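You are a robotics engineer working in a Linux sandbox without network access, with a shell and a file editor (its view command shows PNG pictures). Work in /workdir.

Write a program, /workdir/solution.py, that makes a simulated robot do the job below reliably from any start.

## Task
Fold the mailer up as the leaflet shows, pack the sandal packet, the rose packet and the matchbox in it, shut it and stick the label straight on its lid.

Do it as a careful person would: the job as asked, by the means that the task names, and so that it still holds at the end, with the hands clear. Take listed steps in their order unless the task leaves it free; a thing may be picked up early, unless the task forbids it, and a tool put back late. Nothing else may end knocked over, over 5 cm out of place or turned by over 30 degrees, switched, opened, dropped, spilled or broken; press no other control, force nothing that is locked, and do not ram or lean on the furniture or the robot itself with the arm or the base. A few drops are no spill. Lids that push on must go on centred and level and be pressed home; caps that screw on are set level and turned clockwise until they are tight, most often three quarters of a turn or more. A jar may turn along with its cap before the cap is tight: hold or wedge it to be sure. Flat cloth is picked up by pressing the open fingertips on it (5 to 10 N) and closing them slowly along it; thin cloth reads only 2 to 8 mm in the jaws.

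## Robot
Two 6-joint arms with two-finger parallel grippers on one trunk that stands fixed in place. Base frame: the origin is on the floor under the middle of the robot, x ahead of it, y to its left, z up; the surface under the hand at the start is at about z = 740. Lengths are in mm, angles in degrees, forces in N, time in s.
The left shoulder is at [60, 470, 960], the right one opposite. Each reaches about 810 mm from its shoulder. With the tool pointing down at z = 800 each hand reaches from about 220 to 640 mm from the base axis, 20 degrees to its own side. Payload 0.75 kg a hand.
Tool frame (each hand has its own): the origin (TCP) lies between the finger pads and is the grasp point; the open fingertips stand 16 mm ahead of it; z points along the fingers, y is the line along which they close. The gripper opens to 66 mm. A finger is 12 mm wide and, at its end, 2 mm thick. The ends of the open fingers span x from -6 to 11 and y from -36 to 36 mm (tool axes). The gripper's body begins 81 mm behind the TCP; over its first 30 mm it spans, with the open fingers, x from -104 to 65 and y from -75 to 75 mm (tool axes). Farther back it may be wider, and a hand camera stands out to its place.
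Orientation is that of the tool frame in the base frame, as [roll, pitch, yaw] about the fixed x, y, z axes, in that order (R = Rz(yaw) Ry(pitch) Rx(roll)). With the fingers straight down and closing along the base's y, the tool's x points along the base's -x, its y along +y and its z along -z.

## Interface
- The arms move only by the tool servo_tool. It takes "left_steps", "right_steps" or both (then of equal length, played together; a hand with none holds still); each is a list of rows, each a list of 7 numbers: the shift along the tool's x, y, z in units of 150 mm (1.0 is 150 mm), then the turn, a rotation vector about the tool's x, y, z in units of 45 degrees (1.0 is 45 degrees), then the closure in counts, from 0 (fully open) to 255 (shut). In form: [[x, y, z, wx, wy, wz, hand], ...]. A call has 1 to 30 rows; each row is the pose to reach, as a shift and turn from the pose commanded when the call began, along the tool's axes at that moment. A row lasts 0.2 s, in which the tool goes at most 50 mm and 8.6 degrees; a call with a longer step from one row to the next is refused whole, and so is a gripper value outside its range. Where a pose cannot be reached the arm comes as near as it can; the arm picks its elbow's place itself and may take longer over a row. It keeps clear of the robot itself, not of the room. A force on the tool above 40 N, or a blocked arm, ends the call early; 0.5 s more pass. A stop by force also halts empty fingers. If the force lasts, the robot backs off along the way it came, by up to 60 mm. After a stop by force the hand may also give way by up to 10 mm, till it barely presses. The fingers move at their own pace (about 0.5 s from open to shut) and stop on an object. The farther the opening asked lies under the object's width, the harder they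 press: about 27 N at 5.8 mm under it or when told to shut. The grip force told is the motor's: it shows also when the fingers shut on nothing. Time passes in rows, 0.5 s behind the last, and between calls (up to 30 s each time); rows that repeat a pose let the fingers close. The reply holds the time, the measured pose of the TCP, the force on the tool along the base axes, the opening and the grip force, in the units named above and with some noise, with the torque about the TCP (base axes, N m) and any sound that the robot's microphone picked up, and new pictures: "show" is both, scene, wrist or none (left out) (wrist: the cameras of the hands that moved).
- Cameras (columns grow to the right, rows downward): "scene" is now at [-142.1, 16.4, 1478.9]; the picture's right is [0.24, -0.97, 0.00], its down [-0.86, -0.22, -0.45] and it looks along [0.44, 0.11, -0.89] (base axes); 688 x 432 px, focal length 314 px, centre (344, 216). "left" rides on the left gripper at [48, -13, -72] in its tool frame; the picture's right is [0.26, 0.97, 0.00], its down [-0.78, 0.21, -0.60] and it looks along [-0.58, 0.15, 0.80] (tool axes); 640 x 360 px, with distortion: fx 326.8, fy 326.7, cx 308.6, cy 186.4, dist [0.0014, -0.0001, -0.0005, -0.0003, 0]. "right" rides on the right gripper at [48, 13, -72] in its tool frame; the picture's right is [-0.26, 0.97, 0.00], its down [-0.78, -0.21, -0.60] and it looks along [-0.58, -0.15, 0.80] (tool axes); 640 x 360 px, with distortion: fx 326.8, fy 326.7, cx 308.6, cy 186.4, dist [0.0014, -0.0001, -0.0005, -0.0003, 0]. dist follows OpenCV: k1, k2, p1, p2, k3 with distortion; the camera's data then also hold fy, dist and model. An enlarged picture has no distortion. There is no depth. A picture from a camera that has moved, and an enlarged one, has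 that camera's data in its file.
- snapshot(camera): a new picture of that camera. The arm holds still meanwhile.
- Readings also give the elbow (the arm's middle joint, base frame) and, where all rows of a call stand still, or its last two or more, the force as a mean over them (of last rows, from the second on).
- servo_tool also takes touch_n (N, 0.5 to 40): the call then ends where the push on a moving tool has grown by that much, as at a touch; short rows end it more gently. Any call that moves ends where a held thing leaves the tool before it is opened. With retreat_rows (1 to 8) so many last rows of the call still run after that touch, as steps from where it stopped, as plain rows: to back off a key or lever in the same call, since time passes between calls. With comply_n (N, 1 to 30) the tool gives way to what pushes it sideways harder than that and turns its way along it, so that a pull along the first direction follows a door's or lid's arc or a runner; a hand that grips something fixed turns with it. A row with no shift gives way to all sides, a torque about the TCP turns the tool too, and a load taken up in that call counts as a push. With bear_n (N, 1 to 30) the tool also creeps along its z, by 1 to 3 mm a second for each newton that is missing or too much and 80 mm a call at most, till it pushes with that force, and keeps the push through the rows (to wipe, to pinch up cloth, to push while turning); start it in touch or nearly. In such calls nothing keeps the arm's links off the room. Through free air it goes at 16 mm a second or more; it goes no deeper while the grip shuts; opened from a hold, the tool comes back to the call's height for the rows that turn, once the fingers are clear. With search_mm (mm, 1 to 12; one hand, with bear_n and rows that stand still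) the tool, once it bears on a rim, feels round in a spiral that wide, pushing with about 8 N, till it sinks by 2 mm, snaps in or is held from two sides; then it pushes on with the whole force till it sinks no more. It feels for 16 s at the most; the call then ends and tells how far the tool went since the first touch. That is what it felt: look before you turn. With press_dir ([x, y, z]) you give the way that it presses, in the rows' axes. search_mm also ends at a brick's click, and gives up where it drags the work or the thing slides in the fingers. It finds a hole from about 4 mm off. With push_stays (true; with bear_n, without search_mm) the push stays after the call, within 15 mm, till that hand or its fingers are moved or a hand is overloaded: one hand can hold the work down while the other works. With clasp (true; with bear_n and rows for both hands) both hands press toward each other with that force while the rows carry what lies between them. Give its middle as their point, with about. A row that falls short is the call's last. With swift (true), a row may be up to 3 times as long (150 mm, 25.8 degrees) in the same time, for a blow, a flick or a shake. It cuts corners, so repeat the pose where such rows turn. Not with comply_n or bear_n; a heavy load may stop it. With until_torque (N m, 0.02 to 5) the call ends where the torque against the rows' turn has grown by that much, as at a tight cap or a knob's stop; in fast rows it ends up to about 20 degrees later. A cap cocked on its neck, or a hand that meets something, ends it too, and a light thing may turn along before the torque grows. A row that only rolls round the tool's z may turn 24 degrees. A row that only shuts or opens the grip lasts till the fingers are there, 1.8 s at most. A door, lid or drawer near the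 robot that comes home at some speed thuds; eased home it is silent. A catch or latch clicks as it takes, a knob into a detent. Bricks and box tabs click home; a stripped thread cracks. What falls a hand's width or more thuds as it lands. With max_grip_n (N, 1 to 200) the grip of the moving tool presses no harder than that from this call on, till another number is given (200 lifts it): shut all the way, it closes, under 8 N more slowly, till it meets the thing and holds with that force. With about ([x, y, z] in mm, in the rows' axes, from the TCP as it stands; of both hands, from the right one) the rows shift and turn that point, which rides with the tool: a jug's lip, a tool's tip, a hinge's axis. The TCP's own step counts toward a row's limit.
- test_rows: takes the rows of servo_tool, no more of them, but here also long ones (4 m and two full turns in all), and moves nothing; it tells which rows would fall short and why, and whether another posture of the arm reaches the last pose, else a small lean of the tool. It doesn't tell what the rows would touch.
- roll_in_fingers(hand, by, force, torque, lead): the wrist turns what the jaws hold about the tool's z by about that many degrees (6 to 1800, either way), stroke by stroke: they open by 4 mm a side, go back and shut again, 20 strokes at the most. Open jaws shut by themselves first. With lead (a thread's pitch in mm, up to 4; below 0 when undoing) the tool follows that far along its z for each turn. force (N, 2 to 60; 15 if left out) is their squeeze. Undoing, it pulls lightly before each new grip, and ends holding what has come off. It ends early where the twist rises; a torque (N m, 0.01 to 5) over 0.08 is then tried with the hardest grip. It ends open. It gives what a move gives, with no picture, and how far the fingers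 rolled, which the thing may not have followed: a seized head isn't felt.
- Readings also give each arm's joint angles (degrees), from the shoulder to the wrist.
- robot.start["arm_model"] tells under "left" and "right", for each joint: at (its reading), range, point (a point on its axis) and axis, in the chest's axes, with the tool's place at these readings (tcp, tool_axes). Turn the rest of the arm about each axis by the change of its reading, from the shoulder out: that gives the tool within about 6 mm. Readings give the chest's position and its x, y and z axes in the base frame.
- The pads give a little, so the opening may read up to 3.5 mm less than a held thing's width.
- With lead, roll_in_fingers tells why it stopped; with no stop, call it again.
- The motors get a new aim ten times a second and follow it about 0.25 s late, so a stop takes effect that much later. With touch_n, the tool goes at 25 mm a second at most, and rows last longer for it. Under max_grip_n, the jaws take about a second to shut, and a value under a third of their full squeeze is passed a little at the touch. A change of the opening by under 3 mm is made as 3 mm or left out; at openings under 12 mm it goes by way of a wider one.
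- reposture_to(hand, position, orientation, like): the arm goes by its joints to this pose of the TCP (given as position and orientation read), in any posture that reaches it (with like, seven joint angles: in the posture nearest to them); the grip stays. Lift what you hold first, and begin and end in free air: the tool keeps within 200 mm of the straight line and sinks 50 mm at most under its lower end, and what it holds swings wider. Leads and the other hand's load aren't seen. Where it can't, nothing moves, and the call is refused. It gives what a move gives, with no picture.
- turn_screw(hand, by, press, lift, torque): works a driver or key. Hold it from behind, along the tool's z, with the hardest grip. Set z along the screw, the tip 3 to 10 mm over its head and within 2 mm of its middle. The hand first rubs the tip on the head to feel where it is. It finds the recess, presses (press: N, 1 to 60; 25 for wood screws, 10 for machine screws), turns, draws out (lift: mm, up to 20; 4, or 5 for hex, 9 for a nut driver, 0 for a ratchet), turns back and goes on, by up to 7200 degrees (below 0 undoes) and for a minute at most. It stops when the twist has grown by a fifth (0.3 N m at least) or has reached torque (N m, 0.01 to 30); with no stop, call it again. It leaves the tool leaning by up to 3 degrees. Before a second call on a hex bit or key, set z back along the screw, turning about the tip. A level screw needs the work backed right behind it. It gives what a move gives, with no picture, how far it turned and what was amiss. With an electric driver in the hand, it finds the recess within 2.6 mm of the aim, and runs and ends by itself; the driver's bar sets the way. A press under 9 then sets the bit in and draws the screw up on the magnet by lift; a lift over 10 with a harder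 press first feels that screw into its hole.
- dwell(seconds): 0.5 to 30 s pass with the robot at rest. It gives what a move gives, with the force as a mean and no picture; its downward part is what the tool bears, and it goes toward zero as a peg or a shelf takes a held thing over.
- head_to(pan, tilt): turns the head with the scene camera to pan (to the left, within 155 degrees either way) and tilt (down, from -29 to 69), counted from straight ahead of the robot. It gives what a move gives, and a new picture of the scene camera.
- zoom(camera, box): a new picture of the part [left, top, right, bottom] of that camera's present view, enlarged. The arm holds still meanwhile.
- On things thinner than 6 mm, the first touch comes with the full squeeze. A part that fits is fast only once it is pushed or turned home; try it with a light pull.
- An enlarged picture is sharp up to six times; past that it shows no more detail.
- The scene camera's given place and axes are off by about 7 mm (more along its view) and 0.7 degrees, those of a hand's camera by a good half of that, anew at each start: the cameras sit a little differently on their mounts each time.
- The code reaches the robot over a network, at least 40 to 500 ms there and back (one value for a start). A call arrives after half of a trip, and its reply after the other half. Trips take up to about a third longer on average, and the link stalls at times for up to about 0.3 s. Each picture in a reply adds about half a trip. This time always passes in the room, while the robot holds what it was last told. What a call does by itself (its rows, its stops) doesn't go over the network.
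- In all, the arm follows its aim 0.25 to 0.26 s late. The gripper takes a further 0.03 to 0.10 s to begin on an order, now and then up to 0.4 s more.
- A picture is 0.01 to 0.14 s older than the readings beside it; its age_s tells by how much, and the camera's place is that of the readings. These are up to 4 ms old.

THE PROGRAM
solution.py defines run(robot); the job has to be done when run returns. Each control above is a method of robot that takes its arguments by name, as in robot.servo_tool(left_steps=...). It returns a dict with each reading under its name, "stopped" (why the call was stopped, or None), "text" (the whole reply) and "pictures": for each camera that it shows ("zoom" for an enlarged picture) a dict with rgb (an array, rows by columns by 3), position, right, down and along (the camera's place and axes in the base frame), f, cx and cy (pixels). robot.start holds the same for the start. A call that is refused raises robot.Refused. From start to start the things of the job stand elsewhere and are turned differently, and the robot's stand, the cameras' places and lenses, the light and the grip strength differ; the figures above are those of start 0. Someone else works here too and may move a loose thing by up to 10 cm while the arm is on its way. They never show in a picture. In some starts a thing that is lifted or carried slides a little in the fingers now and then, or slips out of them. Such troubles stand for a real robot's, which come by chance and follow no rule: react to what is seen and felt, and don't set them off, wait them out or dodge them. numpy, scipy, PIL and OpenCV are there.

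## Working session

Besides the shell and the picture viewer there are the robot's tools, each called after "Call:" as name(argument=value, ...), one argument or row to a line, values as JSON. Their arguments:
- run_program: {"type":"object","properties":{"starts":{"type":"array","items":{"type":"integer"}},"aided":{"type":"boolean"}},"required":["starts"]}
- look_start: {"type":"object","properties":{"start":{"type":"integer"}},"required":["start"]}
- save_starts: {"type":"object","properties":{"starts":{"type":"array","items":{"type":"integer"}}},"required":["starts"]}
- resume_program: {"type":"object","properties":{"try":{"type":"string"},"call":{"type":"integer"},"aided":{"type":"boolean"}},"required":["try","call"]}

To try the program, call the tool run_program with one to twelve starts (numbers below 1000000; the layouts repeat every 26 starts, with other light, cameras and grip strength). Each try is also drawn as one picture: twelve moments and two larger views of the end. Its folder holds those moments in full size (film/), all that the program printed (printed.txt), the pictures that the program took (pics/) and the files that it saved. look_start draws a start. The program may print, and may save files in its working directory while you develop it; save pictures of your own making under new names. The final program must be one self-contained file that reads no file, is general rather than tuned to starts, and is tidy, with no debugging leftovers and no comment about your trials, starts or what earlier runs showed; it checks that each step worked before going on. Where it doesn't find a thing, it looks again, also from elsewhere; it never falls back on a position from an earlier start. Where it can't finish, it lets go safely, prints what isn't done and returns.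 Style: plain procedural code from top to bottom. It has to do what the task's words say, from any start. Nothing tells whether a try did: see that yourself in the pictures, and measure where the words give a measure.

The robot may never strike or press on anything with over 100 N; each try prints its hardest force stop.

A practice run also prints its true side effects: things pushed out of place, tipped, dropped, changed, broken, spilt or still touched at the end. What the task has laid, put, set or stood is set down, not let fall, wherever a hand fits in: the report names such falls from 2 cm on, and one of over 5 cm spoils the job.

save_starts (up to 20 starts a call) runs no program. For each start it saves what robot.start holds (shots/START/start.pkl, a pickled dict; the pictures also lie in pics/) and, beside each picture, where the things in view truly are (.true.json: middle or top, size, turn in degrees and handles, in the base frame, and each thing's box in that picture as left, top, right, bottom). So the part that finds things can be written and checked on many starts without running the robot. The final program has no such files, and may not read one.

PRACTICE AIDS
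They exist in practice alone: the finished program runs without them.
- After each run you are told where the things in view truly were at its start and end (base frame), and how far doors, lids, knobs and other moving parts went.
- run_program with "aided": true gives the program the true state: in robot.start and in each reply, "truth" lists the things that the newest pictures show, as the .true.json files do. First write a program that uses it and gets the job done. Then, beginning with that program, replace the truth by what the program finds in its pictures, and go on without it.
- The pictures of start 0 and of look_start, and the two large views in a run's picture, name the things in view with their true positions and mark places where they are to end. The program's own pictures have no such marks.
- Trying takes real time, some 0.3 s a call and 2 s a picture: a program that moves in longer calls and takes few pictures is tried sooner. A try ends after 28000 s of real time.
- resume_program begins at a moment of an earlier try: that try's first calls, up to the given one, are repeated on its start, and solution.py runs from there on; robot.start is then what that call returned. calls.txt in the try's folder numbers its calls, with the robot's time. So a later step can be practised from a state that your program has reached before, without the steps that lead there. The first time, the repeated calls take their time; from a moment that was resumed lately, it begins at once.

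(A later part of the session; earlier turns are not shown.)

```bash
cd /workdir; ls; wc -l src/*.py
```

```text
dev
pics
runs
shots
solution.py
src
start0
view
  291 src/10_base.py
   58 src/15_box.py
  250 src/20_see.py
  150 src/22_track.py
   74 src/24_things.py
   46 src/25_hand.py
  163 src/26_room.py
  376 src/30_fold.py
  101 src/40_pack.py
  178 src/45_room.py
  144 src/50_shut.py
   97 src/60_label.py
   82 src/70_job.py
 2010 total
```

```bash
cd /workdir; cat src/10_base.py src/15_box.py
```

```text
import itertools
import re

import cv2
import numpy as np
from scipy.ndimage import map_coordinates
from scipy.optimize import least_squares
from scipy.spatial import cKDTree
from scipy.spatial.transform import Rotation

HANDS = ("left", "right")
SIDE = {"left": 1, "right": -1}
TABLE = 740.0
CARD = 1.5
UP = np.array([0.0, 0.0, 1.0])
OPEN, SHUT = 0, 255
TIP = np.array([2.5, 0.0, 16.0])
UPPER_ARM, UPPER_ARM_LEAN, FOREARM, HAND = 305.9, 11.31, 300.0, 199.7
JOINT_LOW = np.array([-172, -100, 6, -170, -100, -171])
JOINT_HIGH = np.array([172, 68, 174, 170, 122, 171])
TOOL_IN_ARM = np.array([[0.0, 0, 1], [0, 1, 0], [-1, 0, 0]])

STIFFNESS = np.array([1.2, 4.6, 4.0, 1.2, 2.0, 0.15])
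LAG_MIDDLE = np.array([0.0, -0.45, 0.25, 0.0, -0.3, 0.0])
LAG_SWING = np.array([0.17, 0.68, 0.45, 0.25, 0.25, 0.3])

S = {}


class Failed(Exception):
    """A step of the job could not be done."""


# ---------------------------------------------------------------- geometry

def vec(*a):
    return np.array(a, float)


def unit(v):
    return np.asarray(v, float) / np.linalg.norm(v)


def sin(a):
    return np.sin(np.radians(a))


def cos(a):
    return np.cos(np.radians(a))


def tan(a):
    return np.tan(np.radians(a))


def atan2(y, x):
    return np.degrees(np.arctan2(y, x))


def wrap(a, period=360):
    return (a + period / 2) % period - period / 2


def rx(a):
    return np.array([[1, 0, 0], [0, cos(a), -sin(a)], [0, sin(a), cos(a)]])


def ry(a):
    return np.array([[cos(a), 0, sin(a)], [0, 1, 0], [-sin(a), 0, cos(a)]])


def rz(a):
    return np.array([[cos(a), -sin(a), 0], [sin(a), cos(a), 0], [0, 0, 1]])


def turn(w):
    return cv2.Rodrigues(np.radians(np.asarray(w, float)))[0]


def turn_of(R):
    return Rotation.from_matrix(R).as_rotvec(degrees=True)


def tool_axes(along, closing):
    """Tool orientation with the fingers along one direction, closing as near as can be along another."""
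    z = unit(along)
    y = unit(closing - z * np.dot(closing, z))
    return np.column_stack([np.cross(y, z), y, z])


# ---------------------------------------------------------------- arm kinematics

def shoulder(hand):
    return vec(60, 470 * SIDE[hand], 960)


def forward(hand, q):
    """TCP pose for the joints: waist, shoulder, elbow, forearm roll, wrist pitch, wrist roll."""
    waist = rz(q[0])
    fore = waist @ ry(q[1] + q[2] - 90)
    R = fore @ rx(q[3]) @ ry(q[4]) @ rx(q[5]) @ TOOL_IN_ARM
    elbow = shoulder(hand) + waist @ ry(q[1] + UPPER_ARM_LEAN) @ UP * UPPER_ARM
    return elbow + fore[:, 0] * FOREARM + R[:, 2] * HAND, R


def inverse(hand, p, R):
    """Joints for a TCP pose, with the elbow up and the wrist bent down."""
    w = p - R[:, 2] * HAND - shoulder(hand)
    d = np.linalg.norm(w)
    at_shoulder = np.degrees(np.arccos(np.clip((UPPER_ARM**2 + d * d - FOREARM**2) / (2 * UPPER_ARM * d), -1, 1)))
    at_elbow = np.degrees(np.arccos(np.clip((UPPER_ARM**2 + FOREARM**2 - d * d) / (2 * UPPER_ARM * FOREARM), -1, 1)))
    q0 = atan2(w[1], w[0])
    q1 = atan2(np.hypot(w[0], w[1]), w[2]) - at_shoulder - UPPER_ARM_LEAN
    q2 = 180 - at_elbow + UPPER_ARM_LEAN
    M = (rz(q0) @ ry(q1 + q2 - 90)).T @ R @ TOOL_IN_ARM.T
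    return vec(q0, q1, q2, atan2(M[1, 0], -M[2, 0]), atan2(np.hypot(M[1, 0], M[2, 0]), M[0, 0]), atan2(M[0, 1], M[0, 2]))


def read_pose(reply, hand):
    angles = reply[hand + "_orientation"]
    return vec(*reply[hand + "_position"]), Rotation.from_euler("xyz", angles, degrees=True).as_matrix()


def read_joints(reply, hand):
    return inverse(hand, *read_pose(reply, hand))


def pose_of(hand):
    """Where the TCP truly is."""
    return forward(hand, read_joints(S["reply"], hand) + S["offset"][hand])


def aim_of(hand):
    """Where the TCP is truly told to be."""
    return forward(hand, S["aim"][hand] + S["offset"][hand])


def joints_for(hand, p, R):
    return inverse(hand, p, R) - S["offset"][hand]


def reachable(hand, p, R):
    q = joints_for(hand, p, R)
    bulk = p + np.array([(-82, 0, -100), (0, 55, -95), (0, -55, -95), (50, 0, -78)]) @ R.T
    off_plate = np.hypot(np.maximum(bulk[:, 0] - 190, 0), np.maximum(bulk[:, 2] - 830, 0)).min() > 36
    return bool(np.all(q > JOINT_LOW + 3) and np.all(q < JOINT_HIGH - 3) and q[2] > 22 and q[4] > 8 and off_plate)


# ---------------------------------------------------------------- moving

def begin(robot):
    S.update(robot=robot, reply=robot.start, offset={h: np.zeros(6) for h in HANDS}, grip={h: OPEN for h in HANDS},
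             command={}, aim={}, push={}, heading={}, trim={}, mount={}, box=vec(360, 0, -90), angles=dict.fromkeys(PANELS, 0.0),
             goods={}, clutter=np.zeros((0, 3)), carrying=None, clicks=0, locked=[], packed=[], stuck=None)
    for hand in HANDS:
        take_reading_as_aim(hand)


def take_reading_as_aim(hand):
    S["command"][hand] = S["aim"][hand] = read_joints(S["reply"], hand)
    S["push"][hand], S["heading"][hand], S["trim"][hand] = np.zeros(3), np.zeros(6), np.zeros(6)


def trim(hand, joints=6):
    """Till the next swing, tell the first so many joints further by as much as they now fall short of their aim."""
    S["trim"][hand][:joints] += np.clip(S["aim"][hand] - read_joints(S["reply"], hand), -1.5, 1.5)[:joints]


def wind_up(hand, q, push):
    """How far the soft joints must be told past their place for the fingertips to push with that force."""
    if not push.any():
        return np.zeros(6)
    tips = [p + R @ TIP for p, R in (forward(hand, q + d) for d in np.vstack([np.zeros(6), np.eye(6) * 0.01]))]
    return (np.array(tips[1:]) - tips[0]) @ push / (1000 * np.radians(0.01)) / STIFFNESS


def led(hand, path):
    """Commands for rows: each joint is told ahead of its aim by what load, friction and weight hold it back."""
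    before, heading, out = S["aim"][hand] + wind_up(hand, S["aim"][hand], S["push"][hand]), S["heading"][hand], []
    for q, grip, push in path:
        loaded = q + wind_up(hand, q, push)
        heading = np.clip(heading + (loaded - before) / 0.12, -1, 1)
        command = loaded + LAG_MIDDLE + LAG_SWING * heading + S["trim"][hand]
        out.append(dict(command=command, grip=grip, aim=q, push=push, heading=heading))
        before = loaded
    return out


def paced(rows):
    """The hands' rows at equal length, with rows put in wherever a step is longer than the robot takes."""
    out, before = {hand: [] for hand in rows}, {hand: S["command"][hand] for hand in rows}
    for k in range(max(len(path) for path in rows.values())):
        now = {hand: path[min(k, len(path) - 1)] for hand, path in rows.items()}
        ends = [(forward(hand, before[hand]), forward(hand, now[hand]["command"])) for hand in rows]
        parts = 1 + int(max(max(np.linalg.norm(b[0] - a[0]) / 46, np.linalg.norm(turn_of(a[1].T @ b[1])) / 8) for a, b in ends))
        for hand, row in now.items():
            out[hand] += [dict(row, command=q) for q in np.linspace(before[hand], row["command"], parts + 1)[1:]]
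            before[hand] = row["command"]
    return out


def play(rows, show="none", **options):
    """Run rows of (joint aims, closure, push) for one hand or both. Returns why the robot stopped, or None.
    Card that leaves the fingers is no reason to stop."""
    rows = paced({hand: led(hand, path) for hand, path in rows.items()})
    while any(rows.values()):
        steps, count = {}, min(30, *map(len, rows.values()))
        for hand, path in rows.items():
            p0, R0 = forward(hand, S["command"][hand])
            steps[hand + "_steps"] = []
            for row in path[:count]:
                p, R = forward(hand, row["command"])
                steps[hand + "_steps"].append([float(x) for x in (*(R0.T @ (p - p0) / 150), *(turn_of(R0.T @ R) / 45), row["grip"])])
        reply = S["reply"] = S["robot"].servo_tool(show=show if count == len(path) else "none", **steps, **options)
        S["clicks"] += "click" in reply.get("heard", "")
        why = reply["stopped"] or next((v for k, v in reply.items() if "out of reach" in k), None)
        in_row = re.search(r"in row (\d+)", reply["stopped"] or "")
        count = min(count, int(in_row[1])) if in_row else count
        for hand, path in rows.items():
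            for name, value in path[count - 1].items():
                S[name][hand] = value
        rows = {hand: path[count:] for hand, path in rows.items()}
        if why:
            for hand in HANDS if reply["stopped"] else rows:
                S["command"][hand] = read_joints(reply, hand)
            for hand in set(HANDS) - set(rows):
                if reply["stopped"] and S["push"][hand].any():
                    play({hand: [(S["aim"][hand], S["grip"][hand], S["push"][hand] * share) for share in (0.5, 1, 1)]})
            if S["carrying"] or "left the tool" not in why:
                for hand in rows:
                    take_reading_as_aim(hand)
                return why
            rows = paced(rows)
    return None


def rows_through(hand, poses, step=20.0, grip=None, rest=0):
    """Rows that take the TCP along straight lines through true poses: (position, axes) or (position, axes, push)."""
    grip = S["grip"][hand] if grip is None else grip
    (p0, R0), f0 = aim_of(hand), S["push"][hand]
    rows = []
    for p, R, *push in poses:
        w, f = turn_of(R0.T @ R), push[0] if push else np.zeros(3)
        n = int(max(np.linalg.norm(p - p0) / step, np.linalg.norm(w) / min(5.5, step * 0.7),
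                    np.linalg.norm(f - f0) / 4, 0.5) + 0.999)
        for t in np.arange(1, n + 1) / n:
            rows.append((joints_for(hand, p0 + (p - p0) * t, R0 @ turn(w * t)), grip, f0 + (f - f0) * t))
        p0, R0, f0 = p, R, f
    return rows + rows[-1:] * rest


def rows_along(hand, path, grip=None, rest=0):
    """Rows that take the arm along a closely sampled path of joints, easing in and out."""
    grip = S["grip"][hand] if grip is None else grip
    poses = [forward(hand, q) for q in path]
    cost = np.cumsum([0] + [max(np.linalg.norm(b[0] - a[0]) / 42, np.linalg.norm(turn_of(a[1].T @ b[1])) / 7.2, 1e-6)
                            for a, b in zip(poses, poses[1:])])
    speeds = np.r_[0.5, np.ones(int(cost[-1])), 0.5, 0.2]
    rows = [(vec(*[np.interp(t, cost, joint) for joint in path.T]), grip, np.zeros(3))
            for t in np.cumsum(speeds) / speeds.sum() * cost[-1]]
    return rows + rows[-1:] * rest


def rows_swing(hand, p, R, grip=None, rest=0):
    """Rows that take the arm to a true pose straight by its joints."""
    return rows_along(hand, np.linspace(S["aim"][hand], joints_for(hand, p, R), 20), grip, rest)


def parked(hand):
    return vec(290, 410 * SIDE[hand], 1040), tool_axes(-UP, vec(0, 1, 0))


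# ---------------------------------------------------------------- cameras

def camera_of(picture):
    axes = np.column_stack([picture["right"], picture["down"], picture["along"]])
    return dict(picture, p=vec(*picture["position"]), R=Rotation.from_matrix(axes).as_matrix())


def project(cam, points):
    d = (points - cam["p"]) @ cam["R"]
    x, y = d[..., 0] / d[..., 2], d[..., 1] / d[..., 2]
    if cam.get("dist") is not None:
        k, r = cam["dist"], x * x + y * y
        s = 1 + k[0] * r + k[1] * r * r
        x, y = (x * s + 2 * k[2] * x * y + k[3] * (r + 2 * x * x), y * s + k[2] * (r + 2 * y * y) + 2 * k[3] * x * y)
    return np.stack([cam["cx"] - 0.5 + cam["f"] * x, cam["cy"] - 0.5 + cam.get("fy", cam["f"]) * y], -1)


def nudged(cam, x):
    return dict(cam, p=cam["p"] + x[:3], R=turn(x[3:]) @ cam["R"])


# ---------------------------------------------------------------- the mailer's shape
# Its own axes: x to its right, y from the front wall towards the lid, z up; the origin is its floor's middle.
# Each panel has a parent, a point on its crease, the way it sticks out from there, and its outline, all in the flat blank.

def mirrored(half):
    return half + [(-x, y) for x, y in half[::-1]]


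def list_panels():
    notch = [(-9, -92), (-4, -88.5), (4, -88.5), (9, -92)]
    panels = {
        "floor": (None, (0, 0), (0, 1), mirrored([(85.7, -51), (85.7, 51)])),
        "front": ("floor", (0, -51), (0, -1), mirrored([(11.2, -99), (83.3, -99), (83.3, -51)]) + notch),
        "back": ("floor", (0, 51), (0, 1), mirrored([(83.3, 51), (83.3, 99)])),
        "lid": ("back", (0, 99), (0, 1), mirrored([(78, 99), (78, 198)])),
        "tuck": ("lid", (0, 198), (0, 1), mirrored([(73, 198), (73, 223), (71.6, 232.4), (65.3, 239.3), (55, 241.3)]))}
    ear = [(83.3, 52.5), (127, 53.3), (130.3, 57), (130.3, 82), (105.5, 96), (83.3, 97.5)]
    inner = [(138.7, -49.4), (184.9, -46.3), (184.9, -9.5), (187.8, -9), (187.8, 9), (184.9, 9.5), (184.9, 46.3), (138.7, 49.4)]
    wing = [(78, 99), (80.3, 98.9), (90.7, 102.9), (100.8, 112.3), (109.5, 125.6), (117.5, 143), (117.5, 180.5), (78, 194)]
    for hand, s in SIDE.items():
        for name, parent, crease, outline in (
                ("front ear", "front", 83.3, [(x, -y) for x, y in ear[::-1]]), ("back ear", "back", 83.3, ear),
                ("outer", "floor", 85.7, [(85.7, -52), (133.8, -52), (133.8, 52), (85.7, 52)]),
                ("top", hand + " outer", 133.8, [(133.8, -49.4), (138.7, -49.4), (138.7, 49.4), (133.8, 49.4)]),
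                ("inner", hand + " top", 138.7, inner), ("wing", "lid", 78, wing)):
            panels[hand + " " + name] = (parent, (-s * crease, 0), (-s, 0), [(-s * x, y) for x, y in outline[::-s]])
    return panels


PANELS = list_panels()


def folded(name, angles, points):
    """Where points of a panel, given in the flat blank, lie in the mailer's axes with the creases at these angles."""
    points = np.asarray(points, float)
    while name != "floor":
        parent, crease, out, _ = PANELS[name]
        pivot = vec(*crease, CARD / 2)
        points = (points - pivot) @ turn(np.cross(vec(*out, 0), UP) * angles.get(name, 0.0)).T + pivot
        name = parent
    return points


def place(pose, points):
    """Points in the axes of a thing at pose (x, y, yaw), in the base frame; z counts from the table."""
    return np.asarray(points, float) @ rz(pose[2]).T + vec(pose[0], pose[1], TABLE)


def at(*point):
    """A point in the mailer's axes, in the base frame."""
    return place(S["box"], point)


def way(*direction):
    """A direction in the mailer's axes, in the base frame."""
    return rz(S["box"][2]) @ vec(*direction)
```

```bash
cd /workdir; cat src/30_fold.py
```

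```text
# ---------------------------------------------------------------- folding the tray

TRAY = vec(358, -12, -90)


def press(hand, x, y, R, opening, force, height=CARD):
    """Set the fingertips on the flat card and press it to the table."""
    pose = tip_at(at(x, y, height + corner_drop(R) + abs(R[2, 1]) * (opening / 2 + 1)), R)
    swing(hand, shifted(pose, UP * 85), opening, max_grip_n=200)
    move(hand, [shifted(pose, UP * 10)], rest=2)
    move(hand, [pose, (*pose, -UP * force)], step=4, rest=1)


def press_floor(hand, x, y, towards, opening, force):
    press(hand, x, y, leaning(towards, np.cross(towards, UP), UP - vec(*towards) * (1, 1, 0)), opening, force)


def let_go(hand):
    pose = aim_of(hand)
    move(hand, [pose, shifted(pose, UP * 8)], step=4)
    move(hand, [shifted(pose, UP * 85)])


def pry(hand, edge, out, length, mount, start, top, force):
    """Bend a flap up with one hand: one fingertip presses the card down just inside the crease, the other pinches
    the flap's edge towards it, and the hand tilts about the first."""
    out = vec(*out)
    pivot = at(*edge, CARD) - way(*out) * (length + 3.5)
    upright, axis, down = leaning(UP, out, mount), np.cross(way(*out), UP), -UP * 13
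    width = length * cos(start) + 3.5

    def pose(tilt, opening, height=0.0):
        return tip_at(pivot + UP * height, turn(axis * tilt) @ upright, -way(*out), opening)

    wide = width + 5
    swing(hand, pose(0, wide, 70), wide, max_grip_n=200)
    move(hand, [pose(2, wide, 10)], rest=2)
    move(hand, [pose(2, wide), (*pose(2, wide), down)], step=4, rest=2)
    on_card = tip_of(hand, -way(*out))[2]
    move(hand, [(*pose(-1.6, wide), down), (*pose(-5, wide, wide * sin(3.4)), down)], step=3, rest=2)
    level = atan2(tip_of(hand, way(*out))[2] - on_card, wide)
    move(hand, [(*pose(level, wide), down), (*pose(level + 0.2, wide), down)], step=3, rest=1)
    move(hand, [(*pose(level + 0.2, width), down)], opening=width - 8, rest=6, max_grip_n=force)
    pinched = opening_of(hand)
    move(hand, [(*pose(tilt, pinched), down) for tilt in np.linspace(level + 4, top, 5)], step=4)
    note("pry", level, width, pinched, opening_of(hand), S["reply"][hand + "_grasp_force"]); peek(hand)
    wait(3)
    move(hand, [pose(top, pinched, 1)], step=8, opening=pinched + 1, max_grip_n=200)
    move(hand, [pose(top, pinched + 5, 3)], opening=pinched + 5, rest=1)
    move(hand, [pose(top * 0.6, pinched + 5, 6), pose(0, pinched + 5, 16), pose(0, pinched + 5, 70)], step=12)


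def pry_front_wall():
    start = max(0, S["angles"]["front"])
    pry("left", (-35, -99), (0, -1, 0), 48, (1, 0, 0), start, *((20, 7) if start < 4 else (28, 9)))
    look({"front": (start + 8, 10)})


def front_wall_grasp(floor, wall, lean=31):
    """The left hand's pose for holding the front wall, with the floor rolled up about the back crease by an angle
    and the wall pointing at another angle, counted from the lid's way upward."""
    crease = vec(-35, 51 - 102 * cos(floor), 102 * sin(floor) + CARD / 2)
    along = vec(0, cos(wall), sin(wall))
    R = leaning(along - vec(tan(lean), 0, 0), (0, sin(wall), -cos(wall)), (-1, 0, 0))
    return tip_at(at(*(crease + along * 24)), R)


def raise_front_wall():
    """With the floor held down, lift the front wall's edge on a finger pad till it stands, and take hold of it."""
    R, inward = leaning((-0.6, -0.05, 1), (0, 1, 0), (-1, 0, 0)), way(0, 1, 0)

    def pose(angle, back=0):
        return tip_at(at(-33, -51.75 - 48 * cos(angle) - back, max(48 * sin(angle) - 12, 1 + corner_drop(R))), R, -inward, 66)

    start = S["angles"]["front"]
    swing("left", shifted(pose(start, 7), UP * 70), 66, max_grip_n=200)
    move("left", [shifted(pose(start, 7), UP * 10), pose(start, 7)], step=10, rest=1)
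    move("left", [pose(start)] + [(*pose(a), inward * 2.5) for a in np.linspace(start, 85, 13)], step=5, rest=1)
    peek("left")
    p, R = front_wall_grasp(0, 95)
    play({"left": [(joints_for("left", p + inward * o / 2, R), counts(o), np.zeros(3))
                   for o in (66, 60, 50, 40, 30, 20, 10, 0, 0, 0)]})
    peek("left")


def crease_back_wall():
    """With the lid held flat, roll the floor over it by the front wall, and back again."""
    def pose(floor, push):
        return (*front_wall_grasp(floor, 95 - floor / 4, 31 + floor / 14),
                way(0, cos(floor), -sin(floor)) * push + way(0, sin(floor), cos(floor)) * push * min(1, floor / 80))

    press("right", 62, 178, leaning((0.6, -0.05, 1), (1, 0, 0), (0, 1, 0)), 0, 14)
    move("left", [pose(floor, 2) for floor in np.linspace(7, 123, 18)], step=10, rest=1)
    peek("left")
    wait(8)
    move("left", [pose(floor, 0) for floor in np.linspace(115, 72, 5)], step=10, rest=1)
    let_go("right")
    park("right")
    move("left", [pose(floor, 0) for floor in np.linspace(65, 0, 8)], step=10, rest=1)
    S["angles"].update(front=85, back=62)


def crease_front_wall():
    """With the floor held down, push the front wall well past upright with the nearer finger."""
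    R, inward = leaning((-0.6, 0, 1), (0, 1, 0), (-1, 0, 0)), way(0, 1, 0)

    def pose(angle, push=0):
        return (*tip_at(at(-35, -52 - 34 * cos(angle), 34 * sin(angle)), R, -inward, 40), way(0, sin(angle), cos(angle)) * push)

    move("left", [aim_of("left")], opening=40, rest=2)
    move("left", [pose(a, (a - 80) / 14) for a in np.linspace(85, 130, 6)], step=6, rest=1)
    peek("left")
    wait(8)
    move("left", [pose(a) for a in np.linspace(115, 55, 4)] + [shifted(pose(55), way(-30, 0, 70))], step=10)
    S["angles"]["front"] = 76


def crease_walls():
    before, flat = dict(S["angles"]), S["angles"]["back"] < 50
    press_floor("right", *((45, 22, (0.7, 0, 1), 36) if flat else (45, 16, (0.7, 0.03, 1), 24)), 14)
    raise_front_wall()
    if flat:
        let_go("right")
        crease_back_wall()
        press_floor("right", 45, 16, (0.7, 0.03, 1), 24, 14)
    crease_front_wall()
    let_go("right")
    park(*HANDS)
    S["angles"] = before
    look({"front": (76, 15), "back": (62, 15)})


def fold_ear(hand, wall):
    """Sweep an ear in with a fingertip, far past square, so that it springs back to about square."""
    s = -SIDE[hand]
    end, opening, lean, last = (1, 50, 0, 40) if wall == "back" else (-1, 0, 0.12, 36)
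    R = leaning((0.5 * s, lean, 1), (0, 1, 0), (-s, 0, 0))

    def pose(x, y, z=17):
        return tip_at(at(s * x, end * y, z), R, way(0, end, 0), opening)

    arc = [(121, 56), (114, 41), (103, 31), (89, 28), (77, 29), (68, last - 6), (63, last)]
    swing(hand, pose(160, 78, 75), opening, max_grip_n=200)
    move(hand, [pose(146, 78, 35), pose(138, 78, 20), pose(123, 78)], step=12)
    move(hand, [pose(*p) for p in arc], step=8, rest=2)
    peek(hand)
    wait(8)
    move(hand, [pose(*p) for p in arc[-2:1:-1]] + [pose(130, 28, 30), pose(160, 28, 85)], step=12)


def open_ears(hand):
    return [wall for wall in ("back", "front") if S["angles"][f"{hand} {wall} ear"] < 72]


def fold_ears(hand):
    s, walls = -SIDE[hand], open_ears(hand)
    press_floor(other(hand), -120 * s, -8, (-0.15 * s, -0.05, 1), 60, 12)
    for wall in walls:
        fold_ear(hand, wall)
    let_go(other(hand))
    look({**{f"{hand} {wall} ear": (86, 15) for wall in walls}, **{wall: (S["angles"][wall], 6) for wall in ("front", "back")}})


def pry_side(hand):
    s, start = -SIDE[hand], np.clip(side_fold(hand) - 1.5, 0, 12)
    pry(hand, (185 * s, -22), (s, 0, 0), 49, (0, -1, 0), start, 32 - start * 0.8, 8)
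    look({hand + " top": (2, 4), hand + " inner": (9, 8)})


def raise_side(hand):
    """Lift the side's pried end on a finger pad and push its outer wall up against the ears."""
    s = -SIDE[hand]
    R, inward = leaning((0.45 * s, -0.2, 1), (1, 0, 0), (0, 1, 0)), way(-s, 0, 0)

    def pose(x, z):
        return tip_at(at(s * x, -24, z + corner_drop(R)), R, -inward, 66)

    press(other(hand), -28 * s, -6, leaning((-0.35 * s, -0.1, 1), (0, 1, 0), (-s, 0, 0)), 40, 14)
    swing(hand, pose(198, 70), 66, max_grip_n=200)
    move(hand, [pose(198, 10), pose(196, 0), (*pose(194, 0), -UP * 3)], step=6, rest=1)
    peek(hand)
    path = [(186, 0), (180, 3), (172, 14), (160, 30), (145, 44), (128, 50), (108, 46), (95, 40), (84, 38)]
    move(hand, [(*pose(x, z), inward * 1.5) for x, z in path], step=6, rest=1)
    peek(hand)
    wait(5)
    move(hand, [pose(110, 40), pose(135, 45), pose(145, 100)], step=12)
    let_go(other(hand))
    look({hand + " outer": (50, 20), hand + " top": (2, 4), hand + " inner": (12, 5), **{wall: (S["angles"][wall], 4) for wall in ("front", "back")}})


def release(hand, opening, away):
    """Ease off, open, and take the hand that way."""
    pose = aim_of(hand)
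    move(hand, [pose], step=4, rest=1)
    move(hand, [pose], opening=opening, rest=2, max_grip_n=200)
    move(hand, [shifted(pose, away)], step=15)


def pinch_front_wall(hand):
    """Take the front wall by its faces and stand it up."""
    s = -SIDE[hand]
    R = leaning((0.15 * s, -cos(87), 1), (0, 1, 0), (s, 0, 0))

    def pose(angle, z=20):
        return tip_at(at(25 * s, -51 - 30 * cos(angle), z), R)

    start = S["angles"]["front"]
    swing(hand, pose(start, 95), 34, max_grip_n=200)
    move(hand, [pose(start, 60), pose(start)], step=10, rest=1)
    move(hand, [pose(88)], opening=0, rest=5, max_grip_n=15)
    move(hand, [(*pose(88), -UP * 6)], step=4, rest=1)


def draw_back_wall(hand, goal):
    """Draw the back wall up to an angle by one fingertip on its ear's top edge, till the other fingertip comes down on
    the front ear. Returns the angle at which the wall is then seen to stand."""
    s, start = -SIDE[hand], S["angles"]["back"]

    def contact(wall, angle):
        end, t = (1, 0.15) if wall == "back" else (-1, 0.5)
        return folded(f"{hand} {wall} ear", {**S["angles"], wall: angle}, (s * (105.5 + 24.8 * t), end * (96 - 14 * t), CARD / 2))

    a, b = contact("front", 87), contact("back", goal)
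    span, middle = (b - a) * (0, 1, 1), (a[0] + b[0]) / 2 - s
    R = leaning(np.cross((1, 0, 0), unit(span)) + (0.3 * s, 0, 0), span, (-s, 0, 0))

    def pose(back, push, lift=0.0):
        b = vec(middle, *contact("back", back)[1:])
        strut = unit(vec(middle, 51, 0) - b)
        return (*tip_at(at(*(b - span / 2)) + UP * lift, R), way(*strut) * push - way(0, 1, 0) * min(push, (back - start) / 14))

    first = start - 3
    swing(hand, shifted(pose(start, 0), way(s * 30, -15, 50)), np.linalg.norm(span) - 3, max_grip_n=200)
    move(hand, [pose(first, 0, 10)], step=10, rest=2)
    trim(hand, 1)
    move(hand, [pose(first, 0), (*pose(first, 0)[:2], -UP * 5)], step=3, rest=1)
    for angles in np.linspace(start, goal - 1, 10)[1:].reshape(3, 3):
        peek(hand)
        trim(hand, 1)
        move(hand, [pose(angle, 5) for angle in angles], step=3)
    move(hand, [(*pose(goal, 0)[:2], way(0, -1.5, -8))], step=3, rest=2)
    peek(hand)
    standing = {**S["angles"], "front": 87, "back": 86}
    cam = scene_view(carried(panel_frames(S["box"], standing), FLAT_PANEL, FLAT), 18)
    fits = [fit_mailer(cam, S["box"], {**standing, "back": back}, {"back": 8, hand + " outer": 10}) for back in (86, 72)]
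    seen, angles, share = max(fits, key=lambda fit: fit[2])
    note("  stood", goal, angles["back"], share, seen - S["box"], angles[hand + " outer"])
    if not 84 < angles["back"] < 90:
        move(hand, [pose(b, 2) for b in np.linspace(80, start, 4)] + [pose(start, 0, 10)], step=5)
        move(hand, [shifted(pose(start, 0), way(s * 30, -15, 50))])
        cam = scene_view(mailer_points(), 18)
        rest = fit_mailer(cam, S["box"], {**S["angles"], "front": 87, "back": start + 4}, {"back": 8, hand + " outer": 10})[1]
        S["angles"]["back"] = np.clip(rest["back"], start, 72)
    return angles["back"]


def stand_walls(hand):
    """Get the front and back walls upright, held by that hand alone."""
    pinch_front_wall(other(hand))
    goal = 87
    for _ in range(5):
        reached = draw_back_wall(hand, goal)
        if 84 < reached < 90:
            S["angles"].update(front=87, back=86)
            return release(other(hand), 24, way(0, -15, 80))
        goal += np.clip(87 - reached, -4, 4) * (reached > 75)
    raise Failed("the back wall could not be stood upright")


def side_grasp(hand, height):
    return tip_at(at(-SIDE[hand] * 83.3, -3, height), leaning((0, -0.22, 1), (1, 0, 0), (0, -1, 0)))


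def hold_side(hand):
    """Keep the tray in place by a side that is locked."""
    swing(hand, side_grasp(hand, 85), 30, max_grip_n=200)
    move(hand, [side_grasp(hand, 60), side_grasp(hand, 20)], step=12, rest=1)
    move(hand, [side_grasp(hand, 20)], opening=0, rest=5, max_grip_n=15)
    move(hand, [(*side_grasp(hand, 20), -UP * 8)], step=4, rest=1)


def side_fold(hand):
    return S["angles"][hand + " top"] + S["angles"][hand + " inner"]


def side_is_in(hand):
    return S["angles"][hand + " outer"] > 80 and side_fold(hand) > 155


def roll_side(hand):
    """Roll the side's inner wall over the ears with one finger while the other backs the outer wall.
    Tells whether the fingers got down on both sides of the wall."""
    s = -SIDE[hand]
    R, inward = side_grasp(hand, 0)[1], way(-s, 0, 0)

    def row(outer, fold, away=0.0):
        creases = {hand + " outer": outer, hand + " top": fold / 2, hand + " inner": fold / 2}
        tip, under = folded(hand + " inner", creases, [(s * 174, -3, 0), (s * 174, -3, 1)])
        opening = min(46, np.interp(fold, (110, 145), (97, 88.5)) - s * tip[0]) if fold > 85 else 46 - away
        return (joints_for(hand, *tip_at(at(*tip) - inward * away, R, inward, opening)), counts(opening),
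                way(*(under - tip)) * 1.5 * (outer > low + 10))

    low, fold = np.clip(S["angles"][hand + " outer"] - 20, 0, 25), np.clip(side_fold(hand) + 5, 20, 80)
    start = forward(hand, row(low, fold, 24)[0] + S["offset"][hand])
    swing(hand, shifted(start, UP * 60), 22, max_grip_n=200)
    move(hand, [start], step=12)
    play({hand: [row(low, fold, away) for away in (18, 12, 6)] + [row(o, fold) for o in np.linspace(low, 72, 14)]
          + [row(o, f) for o, f in np.linspace((74, fold + 5), (86, max(60, fold + 10)), 7)]})
    peek(hand)
    for folds in (np.arange(max(65, fold + 15), 121, 4.5), np.r_[np.linspace(124, 180, 14), 180]):
        stopped = play({hand: [row(86 + max(0, f - 120) / 15, f) for f in (*folds, folds[-1])]})
        peek(hand)
        if stopped or pose_of(hand)[0][2] > aim_of(hand)[0][2] + 10:
            return False
    return True


def seat_side(hand):
    """Pinch the side's two walls lightly and slide down them, which draws the tab into its slot."""
    move(hand, [side_grasp(hand, 17)], step=4, rest=1)
    move(hand, [side_grasp(hand, 17)], opening=0, rest=8, max_grip_n=3)
    move(hand, [(*side_grasp(hand, 15), -UP * 4), (*side_grasp(hand, 7), -UP * 4)], step=1, rest=2)
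    peek(hand)


def click_side(hand):
    """Press the side's top strip down till its tab clicks home."""
    s, clicks = -SIDE[hand], S["clicks"]
    pose = tip_at(at(s * 83.3, -3, 50), leaning((0.1 * s, -0.05, 1), (0, 1, 0), (s, 0, 0)))
    swing(hand, shifted(pose, UP * 35), 16, max_grip_n=200)
    move(hand, [shifted(pose, UP * 10)], rest=2)
    move(hand, [pose], step=4)
    for force in (8, 19):
        if S["clicks"] == clicks and tip_of(hand)[2] > TABLE + 46:
            move(hand, [(*pose, -UP * force)], step=4, rest=8)
            peek(hand)
    let_go(hand)


def lock_side(hand):
    """Close one side of the tray. Till a side is locked, the other hand must hold the front and back walls upright."""
    holder, clicks, before = other(hand), S["clicks"], dict(S["angles"])
    hold_side(holder) if S["locked"] else stand_walls(holder)
    again = side_is_in(hand)
    if again:
        swing(hand, side_grasp(hand, 85), 36, max_grip_n=200)
        rolled = not move(hand, [side_grasp(hand, 60), side_grasp(hand, 16)], step=12)
    else:
        rolled = roll_side(hand)
    if rolled:
        seat_side(hand)
    release(hand, max(22, opening_of(hand)), way(0, -10, 62))
    if rolled and S["clicks"] == clicks:
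        click_side(hand)
    release(holder, 24, way(0, -12, 65)) if S["locked"] else let_go(holder)
    shut = {"front": (88, 5), "back": (88, 5), hand + " outer": (90, 8), hand + " top": (87, 15), hand + " inner": (93, 15),
            hand + " front ear": (89, 1), hand + " back ear": (89, 1)}
    S["angles"].update({name: angle for name, (angle, _) in shut.items()})
    park(*HANDS)
    S["angles"] = before
    look({**shut, **{f"{holder} {name}": (before[f"{holder} {name}"], 4) for name in ("front ear", "back ear", "outer")}})
    if side_is_in(hand) and (S["clicks"] > clicks or again):
        S["locked"].append(hand)


def shift_tray():
    """Take the tray by its right side and draw it to where it is packed and shut."""
    start, poses = S["box"], []
    hold_side("right")
    for S["box"] in np.linspace(start, TRAY, 5):
        poses.append((*side_grasp("right", 20), -UP * 2))
    move("right", poses, step=8, rest=2)
    release("right", 24, way(0, -12, 65))
    look()
```

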